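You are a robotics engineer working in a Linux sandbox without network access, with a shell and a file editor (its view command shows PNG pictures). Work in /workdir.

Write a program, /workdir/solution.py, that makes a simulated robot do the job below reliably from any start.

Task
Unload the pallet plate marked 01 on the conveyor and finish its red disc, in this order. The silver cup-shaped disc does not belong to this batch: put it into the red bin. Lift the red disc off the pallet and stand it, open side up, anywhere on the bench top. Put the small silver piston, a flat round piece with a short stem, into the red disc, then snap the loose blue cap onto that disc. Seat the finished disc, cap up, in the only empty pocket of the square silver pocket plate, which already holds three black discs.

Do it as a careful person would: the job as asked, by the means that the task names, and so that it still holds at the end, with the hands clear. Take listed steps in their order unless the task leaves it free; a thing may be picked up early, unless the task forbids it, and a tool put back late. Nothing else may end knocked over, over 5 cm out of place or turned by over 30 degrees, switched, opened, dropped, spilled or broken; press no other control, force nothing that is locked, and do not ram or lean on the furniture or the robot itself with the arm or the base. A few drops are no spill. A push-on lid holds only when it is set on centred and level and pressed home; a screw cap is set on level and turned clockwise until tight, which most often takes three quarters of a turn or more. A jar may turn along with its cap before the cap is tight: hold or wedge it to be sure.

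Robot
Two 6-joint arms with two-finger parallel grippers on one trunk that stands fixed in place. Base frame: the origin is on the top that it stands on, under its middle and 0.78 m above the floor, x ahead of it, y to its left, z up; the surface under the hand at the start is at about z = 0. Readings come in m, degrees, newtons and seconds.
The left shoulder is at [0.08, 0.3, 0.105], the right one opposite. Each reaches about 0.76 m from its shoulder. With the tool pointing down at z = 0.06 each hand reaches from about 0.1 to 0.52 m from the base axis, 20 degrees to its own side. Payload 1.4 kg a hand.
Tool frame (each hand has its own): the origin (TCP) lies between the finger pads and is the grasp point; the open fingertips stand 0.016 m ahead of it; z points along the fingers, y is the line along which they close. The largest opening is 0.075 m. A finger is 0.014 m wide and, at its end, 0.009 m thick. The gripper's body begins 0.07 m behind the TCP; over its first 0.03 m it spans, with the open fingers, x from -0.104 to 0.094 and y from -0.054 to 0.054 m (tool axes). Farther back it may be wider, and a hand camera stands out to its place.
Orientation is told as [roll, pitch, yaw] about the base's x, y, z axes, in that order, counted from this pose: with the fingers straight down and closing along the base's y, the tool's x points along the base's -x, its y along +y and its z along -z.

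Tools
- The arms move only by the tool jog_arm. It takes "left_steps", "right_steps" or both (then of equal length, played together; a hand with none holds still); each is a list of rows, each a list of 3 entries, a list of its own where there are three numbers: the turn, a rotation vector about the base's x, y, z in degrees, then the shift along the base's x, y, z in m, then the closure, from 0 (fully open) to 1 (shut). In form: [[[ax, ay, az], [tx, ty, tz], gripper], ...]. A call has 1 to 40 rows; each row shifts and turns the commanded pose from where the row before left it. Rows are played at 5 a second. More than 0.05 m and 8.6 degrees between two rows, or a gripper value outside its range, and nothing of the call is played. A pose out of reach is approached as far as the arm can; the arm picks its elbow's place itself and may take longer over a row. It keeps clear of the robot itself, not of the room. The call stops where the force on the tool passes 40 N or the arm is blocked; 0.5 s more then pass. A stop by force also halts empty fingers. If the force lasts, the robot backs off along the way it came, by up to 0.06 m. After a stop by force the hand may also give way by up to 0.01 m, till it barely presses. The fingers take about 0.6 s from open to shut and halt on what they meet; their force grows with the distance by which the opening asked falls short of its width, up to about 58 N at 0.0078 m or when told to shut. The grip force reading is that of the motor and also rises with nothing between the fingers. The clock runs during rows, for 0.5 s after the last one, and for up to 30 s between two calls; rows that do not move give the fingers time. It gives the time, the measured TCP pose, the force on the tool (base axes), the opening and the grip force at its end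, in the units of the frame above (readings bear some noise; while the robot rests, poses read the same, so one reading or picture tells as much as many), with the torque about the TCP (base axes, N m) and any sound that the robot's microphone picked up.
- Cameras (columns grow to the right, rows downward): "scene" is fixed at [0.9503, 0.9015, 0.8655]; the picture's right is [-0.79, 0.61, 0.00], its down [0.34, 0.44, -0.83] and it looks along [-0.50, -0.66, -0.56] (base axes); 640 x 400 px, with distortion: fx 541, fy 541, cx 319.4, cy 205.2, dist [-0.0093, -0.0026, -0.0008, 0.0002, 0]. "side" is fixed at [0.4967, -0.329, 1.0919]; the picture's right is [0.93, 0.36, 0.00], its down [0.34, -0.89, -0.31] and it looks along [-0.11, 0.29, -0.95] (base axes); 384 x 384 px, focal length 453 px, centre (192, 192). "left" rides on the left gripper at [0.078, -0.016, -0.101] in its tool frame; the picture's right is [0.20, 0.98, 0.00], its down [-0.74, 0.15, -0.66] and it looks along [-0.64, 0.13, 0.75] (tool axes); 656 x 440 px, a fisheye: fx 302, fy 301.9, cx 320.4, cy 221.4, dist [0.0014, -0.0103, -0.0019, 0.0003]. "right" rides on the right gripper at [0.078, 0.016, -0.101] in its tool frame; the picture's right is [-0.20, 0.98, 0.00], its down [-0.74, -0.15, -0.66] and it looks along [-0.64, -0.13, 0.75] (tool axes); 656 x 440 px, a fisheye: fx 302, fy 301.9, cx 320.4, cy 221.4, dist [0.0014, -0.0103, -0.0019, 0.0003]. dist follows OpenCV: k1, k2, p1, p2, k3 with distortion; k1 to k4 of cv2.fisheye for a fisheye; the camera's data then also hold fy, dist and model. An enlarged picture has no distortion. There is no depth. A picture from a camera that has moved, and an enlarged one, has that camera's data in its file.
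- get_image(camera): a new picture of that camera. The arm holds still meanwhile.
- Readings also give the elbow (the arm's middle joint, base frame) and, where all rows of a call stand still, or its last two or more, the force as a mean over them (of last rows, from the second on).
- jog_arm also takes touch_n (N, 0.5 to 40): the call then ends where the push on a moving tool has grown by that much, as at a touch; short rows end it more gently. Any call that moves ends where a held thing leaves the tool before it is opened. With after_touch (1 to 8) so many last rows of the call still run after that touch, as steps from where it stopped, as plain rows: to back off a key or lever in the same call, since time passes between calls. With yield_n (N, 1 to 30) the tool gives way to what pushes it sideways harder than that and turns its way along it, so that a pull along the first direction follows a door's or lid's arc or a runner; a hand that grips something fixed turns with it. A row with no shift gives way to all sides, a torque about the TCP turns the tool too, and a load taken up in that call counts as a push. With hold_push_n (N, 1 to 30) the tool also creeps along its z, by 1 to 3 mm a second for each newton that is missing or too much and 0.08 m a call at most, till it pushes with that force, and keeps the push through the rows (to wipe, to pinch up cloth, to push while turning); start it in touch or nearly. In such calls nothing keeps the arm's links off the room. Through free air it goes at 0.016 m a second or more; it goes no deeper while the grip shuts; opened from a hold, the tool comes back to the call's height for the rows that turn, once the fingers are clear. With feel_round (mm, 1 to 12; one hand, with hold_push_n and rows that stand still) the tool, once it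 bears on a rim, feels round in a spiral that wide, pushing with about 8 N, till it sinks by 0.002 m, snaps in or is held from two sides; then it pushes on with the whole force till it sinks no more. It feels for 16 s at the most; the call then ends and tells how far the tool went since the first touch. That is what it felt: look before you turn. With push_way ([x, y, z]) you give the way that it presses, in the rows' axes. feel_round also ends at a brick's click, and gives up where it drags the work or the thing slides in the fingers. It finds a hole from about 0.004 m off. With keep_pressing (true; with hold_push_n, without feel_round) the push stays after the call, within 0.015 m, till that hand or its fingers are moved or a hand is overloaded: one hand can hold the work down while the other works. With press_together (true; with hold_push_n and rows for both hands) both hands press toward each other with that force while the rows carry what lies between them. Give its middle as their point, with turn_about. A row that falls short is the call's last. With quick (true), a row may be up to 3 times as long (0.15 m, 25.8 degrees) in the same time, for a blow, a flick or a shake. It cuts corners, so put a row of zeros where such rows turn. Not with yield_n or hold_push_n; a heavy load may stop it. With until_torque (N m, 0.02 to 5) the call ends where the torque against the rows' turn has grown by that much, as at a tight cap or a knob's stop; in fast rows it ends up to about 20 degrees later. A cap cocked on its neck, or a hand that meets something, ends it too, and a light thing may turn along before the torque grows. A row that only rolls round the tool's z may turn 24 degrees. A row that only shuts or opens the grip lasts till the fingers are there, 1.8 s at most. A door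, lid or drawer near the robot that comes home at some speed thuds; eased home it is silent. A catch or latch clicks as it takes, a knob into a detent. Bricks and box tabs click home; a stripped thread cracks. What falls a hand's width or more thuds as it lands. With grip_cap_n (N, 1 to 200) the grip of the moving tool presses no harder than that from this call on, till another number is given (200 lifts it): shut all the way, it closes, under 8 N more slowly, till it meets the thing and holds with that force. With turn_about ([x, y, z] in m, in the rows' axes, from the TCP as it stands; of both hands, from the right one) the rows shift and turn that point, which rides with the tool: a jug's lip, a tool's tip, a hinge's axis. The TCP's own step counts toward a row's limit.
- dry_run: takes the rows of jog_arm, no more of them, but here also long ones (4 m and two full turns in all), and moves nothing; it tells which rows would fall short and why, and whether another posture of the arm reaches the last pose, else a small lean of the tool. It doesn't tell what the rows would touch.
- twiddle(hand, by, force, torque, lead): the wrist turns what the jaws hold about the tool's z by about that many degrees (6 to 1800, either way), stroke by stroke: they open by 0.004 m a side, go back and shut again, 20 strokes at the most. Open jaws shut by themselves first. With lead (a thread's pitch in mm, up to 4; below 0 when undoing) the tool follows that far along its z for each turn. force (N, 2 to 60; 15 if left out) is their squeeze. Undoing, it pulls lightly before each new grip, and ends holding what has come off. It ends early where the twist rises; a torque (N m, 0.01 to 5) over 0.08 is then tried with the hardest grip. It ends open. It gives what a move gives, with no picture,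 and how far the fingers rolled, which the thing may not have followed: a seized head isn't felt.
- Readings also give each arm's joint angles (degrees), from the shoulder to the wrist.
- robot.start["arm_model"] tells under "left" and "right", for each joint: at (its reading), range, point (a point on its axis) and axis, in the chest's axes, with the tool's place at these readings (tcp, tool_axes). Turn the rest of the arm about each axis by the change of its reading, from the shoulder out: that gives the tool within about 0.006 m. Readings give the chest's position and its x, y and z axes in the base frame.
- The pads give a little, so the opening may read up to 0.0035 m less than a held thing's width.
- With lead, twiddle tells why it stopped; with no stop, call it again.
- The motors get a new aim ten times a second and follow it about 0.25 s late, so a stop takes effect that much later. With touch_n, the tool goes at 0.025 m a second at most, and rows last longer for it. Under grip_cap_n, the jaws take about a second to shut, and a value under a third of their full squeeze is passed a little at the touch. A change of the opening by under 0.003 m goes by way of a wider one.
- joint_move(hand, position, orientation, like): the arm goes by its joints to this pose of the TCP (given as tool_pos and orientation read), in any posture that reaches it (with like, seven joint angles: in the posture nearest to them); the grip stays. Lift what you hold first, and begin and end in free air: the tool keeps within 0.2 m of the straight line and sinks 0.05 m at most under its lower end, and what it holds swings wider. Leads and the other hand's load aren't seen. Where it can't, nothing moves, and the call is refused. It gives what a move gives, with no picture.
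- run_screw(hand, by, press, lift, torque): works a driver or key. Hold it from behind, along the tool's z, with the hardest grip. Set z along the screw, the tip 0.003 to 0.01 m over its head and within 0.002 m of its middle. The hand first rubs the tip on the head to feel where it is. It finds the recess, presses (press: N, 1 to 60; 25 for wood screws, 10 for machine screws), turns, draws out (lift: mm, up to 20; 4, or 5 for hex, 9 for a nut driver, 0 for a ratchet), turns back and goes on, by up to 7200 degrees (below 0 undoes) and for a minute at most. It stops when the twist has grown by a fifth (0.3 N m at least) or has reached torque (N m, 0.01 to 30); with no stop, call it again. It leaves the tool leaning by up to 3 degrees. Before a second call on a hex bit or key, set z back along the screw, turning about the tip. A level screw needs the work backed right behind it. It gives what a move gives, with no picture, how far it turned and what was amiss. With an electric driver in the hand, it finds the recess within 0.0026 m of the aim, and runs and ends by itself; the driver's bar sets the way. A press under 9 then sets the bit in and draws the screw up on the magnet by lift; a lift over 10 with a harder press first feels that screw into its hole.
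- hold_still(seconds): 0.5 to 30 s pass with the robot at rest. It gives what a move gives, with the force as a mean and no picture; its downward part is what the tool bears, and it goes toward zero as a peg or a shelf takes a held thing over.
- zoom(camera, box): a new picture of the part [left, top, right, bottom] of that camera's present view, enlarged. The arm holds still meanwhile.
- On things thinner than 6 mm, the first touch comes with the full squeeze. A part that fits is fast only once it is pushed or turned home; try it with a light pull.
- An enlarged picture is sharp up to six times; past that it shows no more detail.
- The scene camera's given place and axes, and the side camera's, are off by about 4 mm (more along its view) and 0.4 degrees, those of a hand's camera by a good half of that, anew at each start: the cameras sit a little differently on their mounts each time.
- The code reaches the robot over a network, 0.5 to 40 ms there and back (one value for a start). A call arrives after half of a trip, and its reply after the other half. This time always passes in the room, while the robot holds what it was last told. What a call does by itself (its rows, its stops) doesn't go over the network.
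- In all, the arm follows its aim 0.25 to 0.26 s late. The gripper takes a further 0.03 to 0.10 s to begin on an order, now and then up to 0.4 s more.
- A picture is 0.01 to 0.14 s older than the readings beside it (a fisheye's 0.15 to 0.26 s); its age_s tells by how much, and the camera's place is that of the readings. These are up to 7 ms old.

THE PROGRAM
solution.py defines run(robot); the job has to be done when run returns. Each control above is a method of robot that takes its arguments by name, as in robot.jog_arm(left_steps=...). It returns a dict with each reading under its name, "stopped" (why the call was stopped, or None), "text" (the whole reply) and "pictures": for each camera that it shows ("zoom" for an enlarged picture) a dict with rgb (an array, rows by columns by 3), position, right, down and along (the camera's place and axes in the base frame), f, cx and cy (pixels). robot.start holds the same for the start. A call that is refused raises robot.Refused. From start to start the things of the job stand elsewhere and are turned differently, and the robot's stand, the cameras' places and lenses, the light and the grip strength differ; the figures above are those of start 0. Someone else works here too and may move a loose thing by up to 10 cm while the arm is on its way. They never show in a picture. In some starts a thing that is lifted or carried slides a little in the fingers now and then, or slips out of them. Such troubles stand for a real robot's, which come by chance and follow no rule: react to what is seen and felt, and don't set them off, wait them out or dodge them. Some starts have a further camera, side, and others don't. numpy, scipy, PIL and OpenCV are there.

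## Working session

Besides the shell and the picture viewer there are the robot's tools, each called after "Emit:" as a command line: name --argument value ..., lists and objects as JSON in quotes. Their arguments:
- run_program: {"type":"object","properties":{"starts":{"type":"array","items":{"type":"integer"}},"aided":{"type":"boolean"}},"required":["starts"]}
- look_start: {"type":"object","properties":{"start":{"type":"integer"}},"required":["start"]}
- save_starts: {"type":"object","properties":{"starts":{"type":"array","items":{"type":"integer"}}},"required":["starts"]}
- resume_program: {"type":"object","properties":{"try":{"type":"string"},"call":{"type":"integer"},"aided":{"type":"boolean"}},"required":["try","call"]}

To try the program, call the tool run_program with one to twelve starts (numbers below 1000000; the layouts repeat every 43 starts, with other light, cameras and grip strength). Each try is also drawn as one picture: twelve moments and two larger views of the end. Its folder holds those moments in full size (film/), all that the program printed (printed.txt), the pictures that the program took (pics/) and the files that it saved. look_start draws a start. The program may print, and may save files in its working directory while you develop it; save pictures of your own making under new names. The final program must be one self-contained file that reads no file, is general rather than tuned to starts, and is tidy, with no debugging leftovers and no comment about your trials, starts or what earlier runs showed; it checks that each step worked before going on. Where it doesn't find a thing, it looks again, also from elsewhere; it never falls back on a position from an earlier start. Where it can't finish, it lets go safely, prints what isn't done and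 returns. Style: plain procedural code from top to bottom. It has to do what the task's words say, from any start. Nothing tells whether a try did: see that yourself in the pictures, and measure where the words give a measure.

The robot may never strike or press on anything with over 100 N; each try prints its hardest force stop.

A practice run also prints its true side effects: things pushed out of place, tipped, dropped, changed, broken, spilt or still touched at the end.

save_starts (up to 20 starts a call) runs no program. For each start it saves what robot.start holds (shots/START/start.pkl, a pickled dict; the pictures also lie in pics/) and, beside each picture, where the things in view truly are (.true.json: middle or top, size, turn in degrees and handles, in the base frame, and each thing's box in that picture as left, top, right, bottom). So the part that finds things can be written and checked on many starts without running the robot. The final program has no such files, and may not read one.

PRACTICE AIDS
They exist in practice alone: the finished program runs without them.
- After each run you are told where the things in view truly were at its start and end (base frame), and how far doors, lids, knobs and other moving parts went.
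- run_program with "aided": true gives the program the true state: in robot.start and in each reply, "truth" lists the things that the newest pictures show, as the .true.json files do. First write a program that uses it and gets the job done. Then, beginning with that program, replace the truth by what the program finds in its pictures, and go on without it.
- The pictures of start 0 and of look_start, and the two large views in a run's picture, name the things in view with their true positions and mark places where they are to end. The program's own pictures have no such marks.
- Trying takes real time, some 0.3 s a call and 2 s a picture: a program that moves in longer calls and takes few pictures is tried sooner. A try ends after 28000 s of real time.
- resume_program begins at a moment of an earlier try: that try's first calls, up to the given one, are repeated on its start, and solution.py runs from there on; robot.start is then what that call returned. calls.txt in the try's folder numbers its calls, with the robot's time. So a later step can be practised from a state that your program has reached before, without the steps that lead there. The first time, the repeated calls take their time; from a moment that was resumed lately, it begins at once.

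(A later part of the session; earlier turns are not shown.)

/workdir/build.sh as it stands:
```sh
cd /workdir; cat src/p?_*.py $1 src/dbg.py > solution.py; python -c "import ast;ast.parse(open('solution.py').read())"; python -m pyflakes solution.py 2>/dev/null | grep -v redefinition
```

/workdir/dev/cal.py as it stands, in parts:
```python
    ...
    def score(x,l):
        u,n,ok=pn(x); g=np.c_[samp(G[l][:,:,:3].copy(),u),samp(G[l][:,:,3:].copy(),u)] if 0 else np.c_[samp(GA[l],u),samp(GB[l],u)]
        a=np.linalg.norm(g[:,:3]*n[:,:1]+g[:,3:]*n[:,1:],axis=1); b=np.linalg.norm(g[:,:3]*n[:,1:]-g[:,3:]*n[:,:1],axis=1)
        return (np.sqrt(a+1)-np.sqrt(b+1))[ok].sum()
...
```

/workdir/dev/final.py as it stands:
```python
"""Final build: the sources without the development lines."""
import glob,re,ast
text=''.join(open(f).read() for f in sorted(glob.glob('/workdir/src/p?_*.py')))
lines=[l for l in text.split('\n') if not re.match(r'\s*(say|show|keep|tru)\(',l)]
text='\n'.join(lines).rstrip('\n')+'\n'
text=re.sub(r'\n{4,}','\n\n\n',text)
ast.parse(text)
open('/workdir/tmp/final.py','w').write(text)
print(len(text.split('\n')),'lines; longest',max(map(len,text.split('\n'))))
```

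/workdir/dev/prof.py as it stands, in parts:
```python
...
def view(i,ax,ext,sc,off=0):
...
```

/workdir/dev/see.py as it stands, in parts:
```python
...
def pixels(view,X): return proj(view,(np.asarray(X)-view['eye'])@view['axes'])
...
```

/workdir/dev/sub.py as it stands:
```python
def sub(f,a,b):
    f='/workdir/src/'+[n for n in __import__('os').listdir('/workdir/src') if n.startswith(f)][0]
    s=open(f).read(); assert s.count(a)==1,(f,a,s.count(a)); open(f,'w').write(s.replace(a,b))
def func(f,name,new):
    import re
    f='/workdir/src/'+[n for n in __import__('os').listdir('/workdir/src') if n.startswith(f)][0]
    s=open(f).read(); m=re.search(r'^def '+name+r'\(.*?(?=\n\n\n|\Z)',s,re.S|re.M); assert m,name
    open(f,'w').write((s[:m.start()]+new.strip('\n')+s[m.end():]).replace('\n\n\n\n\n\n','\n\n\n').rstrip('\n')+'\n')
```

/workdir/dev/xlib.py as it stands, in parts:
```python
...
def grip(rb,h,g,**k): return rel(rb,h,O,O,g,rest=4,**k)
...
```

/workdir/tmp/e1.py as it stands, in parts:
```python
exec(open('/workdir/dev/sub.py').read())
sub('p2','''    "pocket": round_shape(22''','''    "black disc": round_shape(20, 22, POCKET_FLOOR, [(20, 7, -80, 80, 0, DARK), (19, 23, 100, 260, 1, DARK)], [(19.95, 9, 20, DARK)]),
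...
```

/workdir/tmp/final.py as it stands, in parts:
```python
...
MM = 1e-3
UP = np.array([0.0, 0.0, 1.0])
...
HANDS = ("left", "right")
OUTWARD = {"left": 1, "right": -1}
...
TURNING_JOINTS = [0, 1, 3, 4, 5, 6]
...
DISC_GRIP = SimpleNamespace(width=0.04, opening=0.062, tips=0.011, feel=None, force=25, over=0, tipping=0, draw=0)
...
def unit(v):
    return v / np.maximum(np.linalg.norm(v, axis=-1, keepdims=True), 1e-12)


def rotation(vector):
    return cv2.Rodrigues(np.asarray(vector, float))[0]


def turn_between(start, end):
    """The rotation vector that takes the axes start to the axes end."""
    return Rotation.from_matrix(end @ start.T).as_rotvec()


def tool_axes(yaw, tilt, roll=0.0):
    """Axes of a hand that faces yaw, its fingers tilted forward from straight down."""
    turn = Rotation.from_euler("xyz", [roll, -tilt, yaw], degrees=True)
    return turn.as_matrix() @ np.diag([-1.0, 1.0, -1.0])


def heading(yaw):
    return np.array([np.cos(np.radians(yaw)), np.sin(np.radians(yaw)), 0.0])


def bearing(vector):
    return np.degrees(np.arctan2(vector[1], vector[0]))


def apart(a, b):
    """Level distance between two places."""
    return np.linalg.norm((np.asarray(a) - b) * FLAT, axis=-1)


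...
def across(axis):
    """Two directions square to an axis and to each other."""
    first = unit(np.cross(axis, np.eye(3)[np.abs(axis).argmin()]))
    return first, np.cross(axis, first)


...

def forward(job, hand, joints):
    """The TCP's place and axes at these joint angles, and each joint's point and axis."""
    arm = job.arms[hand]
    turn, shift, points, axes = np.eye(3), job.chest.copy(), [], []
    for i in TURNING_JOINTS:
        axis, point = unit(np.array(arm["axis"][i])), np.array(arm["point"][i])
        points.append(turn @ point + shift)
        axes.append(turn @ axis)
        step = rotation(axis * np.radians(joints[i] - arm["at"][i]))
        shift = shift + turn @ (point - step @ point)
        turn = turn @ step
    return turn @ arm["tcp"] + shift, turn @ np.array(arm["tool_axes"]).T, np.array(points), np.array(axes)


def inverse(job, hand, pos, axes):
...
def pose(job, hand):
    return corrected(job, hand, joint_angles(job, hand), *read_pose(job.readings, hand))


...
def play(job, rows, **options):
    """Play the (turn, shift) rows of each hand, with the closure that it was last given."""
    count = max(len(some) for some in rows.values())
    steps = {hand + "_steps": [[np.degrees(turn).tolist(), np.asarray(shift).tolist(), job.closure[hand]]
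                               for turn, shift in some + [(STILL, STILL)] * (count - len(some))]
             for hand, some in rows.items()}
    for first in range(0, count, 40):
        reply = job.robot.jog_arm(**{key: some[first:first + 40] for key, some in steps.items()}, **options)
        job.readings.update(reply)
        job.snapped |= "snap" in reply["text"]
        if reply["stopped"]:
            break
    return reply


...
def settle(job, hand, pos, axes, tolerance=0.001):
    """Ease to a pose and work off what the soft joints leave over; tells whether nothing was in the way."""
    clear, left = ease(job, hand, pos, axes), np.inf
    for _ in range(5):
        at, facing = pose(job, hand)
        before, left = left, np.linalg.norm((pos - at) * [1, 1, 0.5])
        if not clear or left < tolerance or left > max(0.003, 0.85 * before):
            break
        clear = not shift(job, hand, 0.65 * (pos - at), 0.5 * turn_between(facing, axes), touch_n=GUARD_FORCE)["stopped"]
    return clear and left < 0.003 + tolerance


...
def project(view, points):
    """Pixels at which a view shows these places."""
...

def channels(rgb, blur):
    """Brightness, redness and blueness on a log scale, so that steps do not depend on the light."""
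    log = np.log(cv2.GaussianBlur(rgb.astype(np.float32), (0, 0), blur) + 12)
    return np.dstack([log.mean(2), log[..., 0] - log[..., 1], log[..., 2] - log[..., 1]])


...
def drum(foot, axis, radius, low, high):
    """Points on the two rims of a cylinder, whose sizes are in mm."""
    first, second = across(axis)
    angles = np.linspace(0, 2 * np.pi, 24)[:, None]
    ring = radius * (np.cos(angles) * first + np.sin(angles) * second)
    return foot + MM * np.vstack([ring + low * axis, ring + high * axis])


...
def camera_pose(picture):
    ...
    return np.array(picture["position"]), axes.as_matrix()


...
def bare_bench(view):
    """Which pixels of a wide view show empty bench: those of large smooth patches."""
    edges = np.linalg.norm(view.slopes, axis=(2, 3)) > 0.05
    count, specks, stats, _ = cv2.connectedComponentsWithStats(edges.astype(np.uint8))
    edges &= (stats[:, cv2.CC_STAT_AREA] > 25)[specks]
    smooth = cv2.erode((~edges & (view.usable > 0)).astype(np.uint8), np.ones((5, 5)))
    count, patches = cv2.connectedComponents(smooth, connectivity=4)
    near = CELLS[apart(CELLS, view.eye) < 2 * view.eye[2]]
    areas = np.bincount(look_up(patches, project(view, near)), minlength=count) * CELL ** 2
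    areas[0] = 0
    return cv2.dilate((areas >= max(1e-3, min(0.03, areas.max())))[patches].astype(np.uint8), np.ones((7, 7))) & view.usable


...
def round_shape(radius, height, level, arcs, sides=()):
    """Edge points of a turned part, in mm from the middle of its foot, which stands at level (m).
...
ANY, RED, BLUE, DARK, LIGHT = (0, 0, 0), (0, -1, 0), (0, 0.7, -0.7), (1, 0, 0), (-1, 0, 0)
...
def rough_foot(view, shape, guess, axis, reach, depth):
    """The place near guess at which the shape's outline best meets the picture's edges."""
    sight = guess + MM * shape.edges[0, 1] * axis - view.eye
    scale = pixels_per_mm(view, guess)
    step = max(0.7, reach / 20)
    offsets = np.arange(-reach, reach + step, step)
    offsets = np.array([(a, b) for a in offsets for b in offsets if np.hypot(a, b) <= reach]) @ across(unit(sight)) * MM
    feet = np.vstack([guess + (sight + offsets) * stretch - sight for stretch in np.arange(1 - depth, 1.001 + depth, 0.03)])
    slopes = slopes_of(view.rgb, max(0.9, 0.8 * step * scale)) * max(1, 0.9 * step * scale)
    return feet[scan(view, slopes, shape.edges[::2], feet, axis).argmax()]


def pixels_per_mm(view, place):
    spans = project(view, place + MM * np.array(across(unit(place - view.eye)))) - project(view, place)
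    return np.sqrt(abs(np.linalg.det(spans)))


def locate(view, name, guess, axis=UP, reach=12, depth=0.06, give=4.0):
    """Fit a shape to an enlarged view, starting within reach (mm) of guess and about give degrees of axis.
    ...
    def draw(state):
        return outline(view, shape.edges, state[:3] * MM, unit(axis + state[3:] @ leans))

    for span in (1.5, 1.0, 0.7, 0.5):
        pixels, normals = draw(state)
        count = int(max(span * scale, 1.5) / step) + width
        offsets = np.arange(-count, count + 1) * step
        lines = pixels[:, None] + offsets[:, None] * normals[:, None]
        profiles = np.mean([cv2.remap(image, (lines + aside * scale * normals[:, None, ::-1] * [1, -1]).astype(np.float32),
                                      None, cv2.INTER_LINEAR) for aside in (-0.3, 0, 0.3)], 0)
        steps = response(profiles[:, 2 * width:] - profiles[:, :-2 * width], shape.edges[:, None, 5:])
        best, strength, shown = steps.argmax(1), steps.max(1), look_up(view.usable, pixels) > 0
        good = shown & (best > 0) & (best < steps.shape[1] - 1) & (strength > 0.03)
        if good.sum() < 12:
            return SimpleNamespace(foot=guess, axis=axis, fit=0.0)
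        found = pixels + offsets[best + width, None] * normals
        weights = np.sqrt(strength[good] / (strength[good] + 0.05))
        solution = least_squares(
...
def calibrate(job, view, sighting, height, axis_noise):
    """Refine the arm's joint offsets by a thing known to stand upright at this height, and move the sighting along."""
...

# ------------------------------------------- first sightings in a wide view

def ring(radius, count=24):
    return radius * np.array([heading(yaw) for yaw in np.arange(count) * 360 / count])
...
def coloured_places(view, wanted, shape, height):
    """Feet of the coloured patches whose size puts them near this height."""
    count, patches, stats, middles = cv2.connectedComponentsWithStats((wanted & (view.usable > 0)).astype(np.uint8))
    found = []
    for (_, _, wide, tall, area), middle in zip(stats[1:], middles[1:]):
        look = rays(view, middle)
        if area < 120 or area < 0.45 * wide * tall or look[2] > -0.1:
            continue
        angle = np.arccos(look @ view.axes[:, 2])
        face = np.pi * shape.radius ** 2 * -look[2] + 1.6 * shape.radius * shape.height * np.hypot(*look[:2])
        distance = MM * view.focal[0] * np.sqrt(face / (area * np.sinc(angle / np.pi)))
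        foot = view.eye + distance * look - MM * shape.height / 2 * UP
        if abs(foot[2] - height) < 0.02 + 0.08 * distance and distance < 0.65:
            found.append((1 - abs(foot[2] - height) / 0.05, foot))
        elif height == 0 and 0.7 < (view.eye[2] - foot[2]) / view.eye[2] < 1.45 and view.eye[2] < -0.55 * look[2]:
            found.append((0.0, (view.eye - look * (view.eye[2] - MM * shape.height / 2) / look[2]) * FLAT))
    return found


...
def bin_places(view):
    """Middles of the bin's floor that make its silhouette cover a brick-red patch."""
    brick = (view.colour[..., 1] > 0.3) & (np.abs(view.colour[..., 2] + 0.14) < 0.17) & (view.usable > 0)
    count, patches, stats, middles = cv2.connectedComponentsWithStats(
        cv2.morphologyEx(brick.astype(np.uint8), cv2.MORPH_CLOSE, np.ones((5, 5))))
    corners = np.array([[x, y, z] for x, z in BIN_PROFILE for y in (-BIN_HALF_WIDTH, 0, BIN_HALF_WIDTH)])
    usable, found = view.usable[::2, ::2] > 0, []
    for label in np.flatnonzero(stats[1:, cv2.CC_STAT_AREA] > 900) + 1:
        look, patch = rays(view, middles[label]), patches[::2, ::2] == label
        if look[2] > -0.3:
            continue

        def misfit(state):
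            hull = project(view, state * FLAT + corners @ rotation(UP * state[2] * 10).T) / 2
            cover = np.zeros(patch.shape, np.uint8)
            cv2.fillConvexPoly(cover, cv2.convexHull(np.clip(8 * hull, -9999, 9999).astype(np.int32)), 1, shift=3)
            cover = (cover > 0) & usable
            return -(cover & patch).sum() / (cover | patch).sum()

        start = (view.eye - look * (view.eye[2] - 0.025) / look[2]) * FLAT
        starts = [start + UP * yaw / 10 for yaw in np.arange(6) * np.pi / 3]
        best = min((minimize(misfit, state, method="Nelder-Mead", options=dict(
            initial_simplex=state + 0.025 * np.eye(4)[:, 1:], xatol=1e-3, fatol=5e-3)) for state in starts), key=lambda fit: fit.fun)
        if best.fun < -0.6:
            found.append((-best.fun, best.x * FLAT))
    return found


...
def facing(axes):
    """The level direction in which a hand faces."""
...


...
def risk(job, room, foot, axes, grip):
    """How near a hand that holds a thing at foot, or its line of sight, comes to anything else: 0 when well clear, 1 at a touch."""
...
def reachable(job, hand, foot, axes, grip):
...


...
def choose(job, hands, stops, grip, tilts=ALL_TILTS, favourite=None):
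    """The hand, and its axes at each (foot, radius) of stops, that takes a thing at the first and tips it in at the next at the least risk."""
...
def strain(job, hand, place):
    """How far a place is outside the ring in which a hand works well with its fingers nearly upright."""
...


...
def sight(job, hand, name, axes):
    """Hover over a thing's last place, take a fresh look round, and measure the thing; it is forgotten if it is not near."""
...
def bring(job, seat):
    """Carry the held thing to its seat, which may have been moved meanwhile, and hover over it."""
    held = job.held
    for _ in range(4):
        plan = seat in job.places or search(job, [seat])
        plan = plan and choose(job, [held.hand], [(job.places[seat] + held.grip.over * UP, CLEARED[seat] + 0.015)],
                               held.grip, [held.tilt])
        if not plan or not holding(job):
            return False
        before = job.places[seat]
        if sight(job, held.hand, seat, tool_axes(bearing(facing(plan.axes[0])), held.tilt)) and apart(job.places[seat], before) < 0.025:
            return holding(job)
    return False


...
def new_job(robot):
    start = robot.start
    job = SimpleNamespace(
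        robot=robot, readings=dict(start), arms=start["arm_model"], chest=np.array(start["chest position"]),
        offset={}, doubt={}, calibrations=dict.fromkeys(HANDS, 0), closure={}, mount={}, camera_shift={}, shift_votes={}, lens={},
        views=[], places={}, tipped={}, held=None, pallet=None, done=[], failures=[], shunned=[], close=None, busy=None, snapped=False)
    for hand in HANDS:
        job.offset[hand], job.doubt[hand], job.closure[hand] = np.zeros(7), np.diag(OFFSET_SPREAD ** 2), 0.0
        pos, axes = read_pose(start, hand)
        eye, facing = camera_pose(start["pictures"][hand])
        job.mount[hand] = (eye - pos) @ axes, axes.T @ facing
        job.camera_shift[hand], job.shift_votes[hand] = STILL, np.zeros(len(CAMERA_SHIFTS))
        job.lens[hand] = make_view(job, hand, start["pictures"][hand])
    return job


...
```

```bash
cd /workdir; cat > tmp/e.py <<'EOF'
exec(open('/workdir/dev/sub.py').read())
func('p1','forward','''
def forward(job, hand, joints):
    """The TCP's place and axes at these joint angles, and each joint's point and axis."""
    arm = job.arms[hand]
    turn, origin, points, axes = np.eye(3), job.chest.copy(), [], []
    for i in TURNING_JOINTS:
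        axis, point = unit(np.array(arm["axis"][i])), np.array(arm["point"][i])
        points.append(turn @ point + origin)
        axes.append(turn @ axis)
        step = rotation(axis * np.radians(joints[i] - arm["at"][i]))
        origin = origin + turn @ (point - step @ point)
        turn = turn @ step
    return turn @ arm["tcp"] + origin, turn @ np.array(arm["tool_axes"]).T, np.array(points), np.array(axes)
''')
sub('p1','''np.asarray(shift).tolist(), job.closure[hand]]
                               for turn, shift in''','''by.tolist(), job.closure[hand]]
                               for turn, by in''')
sub('p1','at, facing = pose(job, hand)','at, now = pose(job, hand)')
sub('p1','turn_between(facing, axes)','turn_between(now, axes)')
sub('p2','''    ring = radius * (np.cos(angles) * first + np.sin(angles) * second)
    return foot + MM * np.vstack([ring + low * axis, ring + high * axis])''','''    rim = radius * (np.cos(angles) * first + np.sin(angles) * second)
    return foot + MM * np.vstack([rim + low * axis, rim + high * axis])''')
sub('p2','''    sight = guess + MM * shape.edges[0, 1] * axis - view.eye''','''    line = guess + MM * shape.edges[0, 1] * axis - view.eye''')
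sub('p2','across(unit(sight)) * MM','across(unit(line)) * MM')
sub('p2','(sight + offsets) * stretch - sight for','(line + offsets) * stretch - line for')
sub('p2','''    spans = project(view, place + MM''','''    steps = project(view, place + MM''')
sub('p2','np.linalg.det(spans)','np.linalg.det(steps)')
sub('p2','count, specks, stats, _ =','_, specks, stats, _ =')
func('p3','peaks','''
def peaks(feet, scores, least):
    """The best few places that lie apart, each after its score."""
    found, scores = [], scores.copy()
    while len(found) < 3 and len(scores) and scores.max() > least:
        found.append((scores.max(), feet[scores.argmax()]))
        scores[apart(feet, found[-1][1]) < 0.04] = -1
    return found
''')
sub('p3','count, patches, stats, middles = cv2.connectedComponentsWithStats((wanted','_, _, stats, middles = cv2.connectedComponentsWithStats((wanted')
sub('p3','count, patches, stats, middles = cv2.connectedComponentsWithStats(\n','_, patches, stats, middles = cv2.connectedComponentsWithStats(\n')
sub('p9','''        eye, facing = camera_pose(start["pictures"][hand])
        job.mount[hand] = (eye - pos) @ axes, axes.T @ facing''','''        eye, eye_axes = camera_pose(start["pictures"][hand])
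        job.mount[hand] = (eye - pos) @ axes, axes.T @ eye_axes''')
sub('p3','# ------------------------------------------- first','\n\n# ------------------------------------------- first')
EOF
python tmp/e.py; python dev/final.py; python dev/lint.py; awk 'length>130{print FILENAME":"FNR": "$0}' src/p?_*.py | grep -v "say("; sh build.sh
```

```text
1688 lines; longest 143
unused top: []
job attrs unused []
long lines 25
src/p1_move.py:76:     shoulder, upper, fore, last = np.diff([base, *points[[1, 3, 4, 5]]], axis=0) @ (heading(-OUTWARD[hand] * arm["at"][0]) - 1j * UP)
src/p1_move.py:244:     """Take a hand to a raised pose, with the other one out of its way; it draws back if it meets anything, and tells whether it did not."""
src/p2_see.py:112:     outer, inner = (cv2.remap(brightness, project(view, view.tool_pos + (points + step * outward) @ view.tool_axes.T).astype(np.float32),
src/p2_see.py:198:     return round_shape(20, height, 0, [(19, 1, -80, 80, 1, ANY), (19, height - 1, 100, 260, 1, ANY), (19.6, height - 0.4, -70, 70, 0, ANY)],
src/p2_see.py:222:     "black disc": round_shape(20, 22, POCKET_FLOOR, [(20, 7, -80, 80, 0, DARK), (19, 23, 100, 260, 1, DARK)], [(19.95, 9, 20, DARK)]),
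src/p3_spot.py:51:     likely = (clear > 0.35) & (filled > 0.7) & (np.median(shades[..., 0], 1) > -0.8) & (np.abs(shades[..., 1:]).max((1, 2)) < 0.35)
src/p3_spot.py:59:     dark = cv2.blur(((view.colour[..., 0] < -0.9) | (view.colour[..., 2] - view.colour[..., 1] > 0.7)).astype(np.float32), (11, 11))
src/p3_spot.py:75:     beside, opposite = (ndimage.maximum_filter(scores.reshape(13, 144), 3, mode=("nearest", "wrap")) for scores in (beside, opposite))
src/p3_spot.py:102:             initial_simplex=state + 0.025 * np.eye(4)[:, 1:], xatol=1e-3, fatol=5e-3)) for state in starts), key=lambda fit: fit.fun)
src/p4_plan.py:71:     """How near a hand that holds a thing at foot, or its line of sight, comes to anything else: 0 when well clear, 1 at a touch."""
src/p4_plan.py:97:     """The ways in which a hand can face a place, as (cost, axes); to seat a part there, it must also be able to tip it and draw it back."""
src/p4_plan.py:101:         poses = [(foot - back * facing(level), axes) for back in (0, grip.draw) for axes in (level, tipped)] if seating else [(foot, level)]
src/p4_plan.py:103:             options.append((risk(job, room, foot, tipped, grip) + 0.003 * abs(twist) + max(0.2 * reach, 8 * (0.19 - reach)), tipped))
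src/p4_plan.py:129:     """The hand, and its axes at each (foot, radius) of stops, that takes a thing at the first and tips it in at the next at the least risk."""
src/p4_plan.py:138:                 plans.append(SimpleNamespace(hand=hand, tilt=tilt, axes=axes, risk=costs[0], cost=sum(costs) + 0.006 * abs(tilt - 15)))
src/p4_plan.py:166:                     cost = risk(job, room, foot, axes, DISC_GRIP) + 0.3 * (1 - heading(yaw) @ heading(straight)) + 2 * strain(job, hand, foot)
src/p4_plan.py:167:                     plans.append(SimpleNamespace(hand=hand, tilt=tilt, end=end, axes=[axes], risk=cost, cost=cost - 0.01 * abs(end - tilt)))
src/p5_find.py:32:         calibrate(job, view, sighting, shape.level, 4.0 if name in ("piston", "covered disc") else 0.7 if sighting.fit > 0.9 else 2.0)
src/p5_find.py:75:         fit = locate(view, "tipped " + name, guess + 0.017 * UP - MM * shape.height / 2 * axis, axis, reach=14, depth=0.09, give=15)
src/p5_find.py:160:         plan = choose(job, hands, [(job.places[name], radius + 0.015 * (looked is None)), *onward], grip, tilts, looked or job.busy)
src/p6_hand.py:154:         if sight(job, held.hand, seat, tool_axes(bearing(facing(plan.axes[0])), held.tilt)) and apart(job.places[seat], before) < 0.025:
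src/p6_hand.py:180:     """Lower the held thing onto a free place of the bench, handy for partners; returns that place, or None if it did not get down."""
src/p6_hand.py:241:     """Pick up a thing so that it can go on to seat, by way of a free place where that is safer; tells whether it is in the hand."""
src/p7_steps.py:64:         play(job, {hand: [(np.radians(turn) * side, -MM * draw * ahead - down * UP)]}, turn_about=(edge - pose(job, hand)[0]).tolist())
src/p9_job.py:8:         views=[], places={}, tipped={}, held=None, pallet=None, done=[], failures=[], shunned=[], close=None, busy=None, snapped=False)
```

```bash
cd /workdir; cat > tmp/e.py <<'EOF'
exec(open('/workdir/dev/sub.py').read())
sub('p1','''    shoulder, upper, fore, last = np.diff([base, *points[[1, 3, 4, 5]]], axis=0) @ (heading(-OUTWARD[hand] * arm["at"][0]) - 1j * UP)
''','''    plane = heading(-OUTWARD[hand] * arm["at"][0]) - 1j * UP
    shoulder, upper, fore, last = np.diff([base, *points[[1, 3, 4, 5]]], axis=0) @ plane
''')
sub('p1','''"""Take a hand to a raised pose, with the other one out of its way; it draws back if it meets anything, and tells whether it did not."""''',
'''"""Take a hand to a raised pose, with the other one out of its way; if it meets anything, it draws back and says False."""''')
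sub('p2','''    outer, inner = (cv2.remap(brightness, project(view, view.tool_pos + (points + step * outward) @ view.tool_axes.T).astype(np.float32),
                              None, cv2.INTER_LINEAR) for step in (0.4, -0.4))
    job.shift_votes[view.hand] += (outer - inner).clip(0, 1).mean(1) / (outer - inner).clip(0, 1).mean(1).max()
''','''    outer, inner = (sample(brightness, project(view, view.tool_pos + (points + step * outward) @ view.tool_axes.T))
                    for step in (0.4, -0.4))
    contrast = (outer - inner).clip(0, 1).mean(1)
    job.shift_votes[view.hand] += contrast / contrast.max()
''')
sub('p2','''def channels(rgb, blur):''','''def sample(image, pixels):
    """The image's values between its pixels."""
    return cv2.remap(image, pixels.astype(np.float32), None, cv2.INTER_LINEAR)


def channels(rgb, blur):''')
sub('p2','''np.mean([cv2.remap(image, (lines + aside * scale * normals[:, None, ::-1] * [1, -1]).astype(np.float32),
                                      None, cv2.INTER_LINEAR) for aside in (-0.3, 0, 0.3)], 0)''',
'''np.mean([sample(image, lines + by * scale * normals[:, None, ::-1] * [1, -1]) for by in (-0.3, 0, 0.3)], 0)''')
sub('p2','''    return round_shape(20, height, 0, [(19, 1, -80, 80, 1, ANY), (19, height - 1, 100, 260, 1, ANY), (19.6, height - 0.4, -70, 70, 0, ANY)],
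                       [(19.95, 3, height - 2, ANY)])''','''    arcs = [(19, 1, -80, 80, 1, ANY), (19, height - 1, 100, 260, 1, ANY), (19.6, height - 0.4, -70, 70, 0, ANY)]
    return round_shape(20, height, 0, arcs, [(19.95, 3, height - 2, ANY)])''')
sub('p2','''(19, 23, 100, 260, 1, DARK)], [(19.95, 9, 20, DARK)]),''','''(19, 23, 100, 260, 1, DARK)],
                              [(19.95, 9, 20, DARK)]),''')
sub('p3','''    likely = (clear > 0.35) & (filled > 0.7) & (np.median(shades[..., 0], 1) > -0.8) & (np.abs(shades[..., 1:]).max((1, 2)) < 0.35)
''','''    grey = (np.median(shades[..., 0], 1) > -0.8) & (np.abs(shades[..., 1:]).max((1, 2)) < 0.35)
    likely = (clear > 0.35) & (filled > 0.7) & grey
''')
sub('p3','''    dark = cv2.blur(((view.colour[..., 0] < -0.9) | (view.colour[..., 2] - view.colour[..., 1] > 0.7)).astype(np.float32), (11, 11))
''','''    dark = (view.colour[..., 0] < -0.9) | (view.colour[..., 2] - view.colour[..., 1] > 0.7)
    dark = cv2.blur(dark.astype(np.float32), (11, 11))
''')
sub('p3','''    beside, opposite = (ndimage.maximum_filter(scores.reshape(13, 144), 3, mode=("nearest", "wrap")) for scores in (beside, opposite))
''','''    beside, opposite = (ndimage.maximum_filter(scores.reshape(13, 144), 3, mode=("nearest", "wrap"))
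                        for scores in (beside, opposite))
''')
sub('p3','''        best = min((minimize(misfit, state, method="Nelder-Mead", options=dict(
            initial_simplex=state + 0.025 * np.eye(4)[:, 1:], xatol=1e-3, fatol=5e-3)) for state in starts), key=lambda fit: fit.fun)
''','''        fits = [minimize(misfit, state, method="Nelder-Mead",
                         options=dict(initial_simplex=state + 0.025 * np.eye(4)[:, 1:], xatol=1e-3, fatol=5e-3))
                for state in starts]
        best = min(fits, key=lambda fit: fit.fun)
''')
sub('p4','''"""How near a hand that holds a thing at foot, or its line of sight, comes to anything else: 0 when well clear, 1 at a touch."""''',
'''"""How near a hand that holds a thing at foot, or its line of sight, comes to anything else: 0 well clear, 1 at a touch."""''')
sub('p4','''"""The ways in which a hand can face a place, as (cost, axes); to seat a part there, it must also be able to tip it and draw it back."""''',
'''"""The ways in which a hand can face a place, as (cost, axes); to seat a part, it must also tip it and draw it back."""''')
sub('p4','''        poses = [(foot - back * facing(level), axes) for back in (0, grip.draw) for axes in (level, tipped)] if seating else [(foot, level)]
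        if all(reachable(job, hand, place, axes, grip) for place, axes in poses):
            options.append((risk(job, room, foot, tipped, grip) + 0.003 * abs(twist) + max(0.2 * reach, 8 * (0.19 - reach)), tipped))
''','''        poses = [(foot - back * facing(level), axes) for back in (0, grip.draw) for axes in (level, tipped)]
        if all(reachable(job, hand, place, axes, grip) for place, axes in (poses if seating else poses[:1])):
            awkward = 0.003 * abs(twist) + max(0.2 * reach, 8 * (0.19 - reach))
            options.append((risk(job, room, foot, tipped, grip) + awkward, tipped))
''')
sub('p4','''"""The hand, and its axes at each (foot, radius) of stops, that takes a thing at the first and tips it in at the next at the least risk."""''',
'''"""The least risky hand, and its axes at each (foot, radius) of stops, to take a thing at the first and seat it at the next."""''')
sub('p4','''                plans.append(SimpleNamespace(hand=hand, tilt=tilt, axes=axes, risk=costs[0], cost=sum(costs) + 0.006 * abs(tilt - 15)))
''','''                cost = sum(costs) + 0.006 * abs(tilt - 15)
                plans.append(SimpleNamespace(hand=hand, tilt=tilt, axes=axes, risk=costs[0], cost=cost))
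''')
sub('p4','''                    cost = risk(job, room, foot, axes, DISC_GRIP) + 0.3 * (1 - heading(yaw) @ heading(straight)) + 2 * strain(job, hand, foot)
                    plans.append(SimpleNamespace(hand=hand, tilt=tilt, end=end, axes=[axes], risk=cost, cost=cost - 0.01 * abs(end - tilt)))
''','''                    awkward = 0.3 * (1 - heading(yaw) @ heading(straight)) + 2 * strain(job, hand, foot)
                    cost = risk(job, room, foot, axes, DISC_GRIP) + awkward
                    plans.append(SimpleNamespace(hand=hand, tilt=tilt, end=end, axes=[axes], risk=cost,
                                                 cost=cost - 0.01 * abs(end - tilt)))
''')
sub('p5','''        calibrate(job, view, sighting, shape.level, 4.0 if name in ("piston", "covered disc") else 0.7 if sighting.fit > 0.9 else 2.0)
''','''        axis_noise = 4.0 if name in ("piston", "covered disc") else 0.7 if sighting.fit > 0.9 else 2.0
        calibrate(job, view, sighting, shape.level, axis_noise)
''')
sub('p5','''        fit = locate(view, "tipped " + name, guess + 0.017 * UP - MM * shape.height / 2 * axis, axis, reach=14, depth=0.09, give=15)
''','''        foot = guess + 0.017 * UP - MM * shape.height / 2 * axis
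        fit = locate(view, "tipped " + name, foot, axis, reach=14, depth=0.09, give=15)
''')
sub('p5','''        plan = choose(job, hands, [(job.places[name], radius + 0.015 * (looked is None)), *onward], grip, tilts, looked or job.busy)
''','''        stops = [(job.places[name], radius + 0.015 * (looked is None)), *onward]
        plan = choose(job, hands, stops, grip, tilts, looked or job.busy)
''')
sub('p6','''        before = job.places[seat]
        if sight(job, held.hand, seat, tool_axes(bearing(facing(plan.axes[0])), held.tilt)) and apart(job.places[seat], before) < 0.025:
''','''        before, axes = job.places[seat], tool_axes(bearing(facing(plan.axes[0])), held.tilt)
        if sight(job, held.hand, seat, axes) and apart(job.places[seat], before) < 0.025:
''')
sub('p6','''"""Lower the held thing onto a free place of the bench, handy for partners; returns that place, or None if it did not get down."""''',
'''"""Lower the held thing onto a free place of the bench, handy for partners; returns the place, or None if it is not down."""''')
sub('p6','''"""Pick up a thing so that it can go on to seat, by way of a free place where that is safer; tells whether it is in the hand."""''',
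'''"""Pick up a thing so that it can go on to seat, by way of a free place where that is safer; tells whether it is held."""''')
sub('p7','''        play(job, {hand: [(np.radians(turn) * side, -MM * draw * ahead - down * UP)]}, turn_about=(edge - pose(job, hand)[0]).tolist())
''','''        row = np.radians(turn) * side, -MM * draw * ahead - down * UP
        play(job, {hand: [row]}, turn_about=(edge - pose(job, hand)[0]).tolist())
''')
sub('p9','''        offset={}, doubt={}, calibrations=dict.fromkeys(HANDS, 0), closure={}, mount={}, camera_shift={}, shift_votes={}, lens={},
        views=[], places={}, tipped={}, held=None, pallet=None, done=[], failures=[], shunned=[], close=None, busy=None, snapped=False)''',
'''        offset={}, doubt={}, calibrations=dict.fromkeys(HANDS, 0), closure={},
        mount={}, camera_shift={}, shift_votes={}, lens={}, views=[], close=None,
        places={}, tipped={}, pallet=None, held=None, busy=None, snapped=False, done=[], failures=[], shunned=[])''')
EOF
python tmp/e.py; python dev/final.py; python dev/lint.py;  awk 'length>130{print FILENAME":"FNR": "$0}' src/p?_*.py | grep -v "say("; grep -n "shift(job, hand, \|play(job" src/p?_*.py | head -40; sh build.sh
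```

```text
1709 lines; longest 131
unused top: []
job attrs unused []
long lines 1
src/p4_plan.py:130:     """The least risky hand, and its axes at each (foot, radius) of stops, to take a thing at the first and seat it at the next."""
src/p1_move.py:119:def play(job, rows, **options):
src/p1_move.py:134:def shift(job, hand, by, turn=STILL, step=0.02, **options):
src/p1_move.py:137:    return play(job, {hand: [(turn / count, by / count)] * count + [(STILL, STILL)]}, **options)
src/p1_move.py:161:    return play(job, {hand: swing_rows(job, hand, pos, axes, step) + [(STILL, STILL)]}, **options)
src/p1_move.py:177:        clear = not shift(job, hand, 0.65 * (pos - at), 0.5 * turn_between(now, axes), touch_n=GUARD_FORCE)["stopped"]
src/p1_move.py:212:    play(job, {hand: [(STILL, STILL)] * 5}, **options)
src/p1_move.py:237:        play(job, {hand: route_rows(job, hand, *parking(job, hand))})
src/p1_move.py:248:    stopped = play(job, {hand: route_rows(job, hand, pos, axes)})["stopped"] or ""
src/p5_find.py:122:        play(job, {hand: route_rows(job, hand, *station(job, hand, yaw, tilt=tilt)) for hand, yaw in zip(HANDS, bearings)})
src/p6_hand.py:161:    return play(job, {hand: [(STILL, STILL)] * 10}, hold_push_n=force, push_way=[0, 0, -1], **options)
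src/p7_steps.py:65:        play(job, {hand: [row]}, turn_about=(edge - pose(job, hand)[0]).tolist())
src/p7_steps.py:215:        shift(job, hand, -0.008 * ahead, step=0.002)
src/p7_steps.py:217:        shift(job, hand, goal - held_pose(job)[0], step=0.001, touch_n=8)
src/p7_steps.py:218:        shift(job, hand, -0.002 * ahead, step=0.001)
src/p7_steps.py:225:        shift(job, hand, -0.003 * ahead, step=0.001)
src/p7_steps.py:227:    shift(job, hand, -(beyond + 0.006) * ahead + 0.0005 * UP, step=0.001)
src/p7_steps.py:228:    shift(job, hand, 0.0005 * ahead - 0.01 * UP, step=0.001, touch_n=9)
src/p7_steps.py:229:    shift(job, hand, -0.004 * ahead, step=0.001)
```

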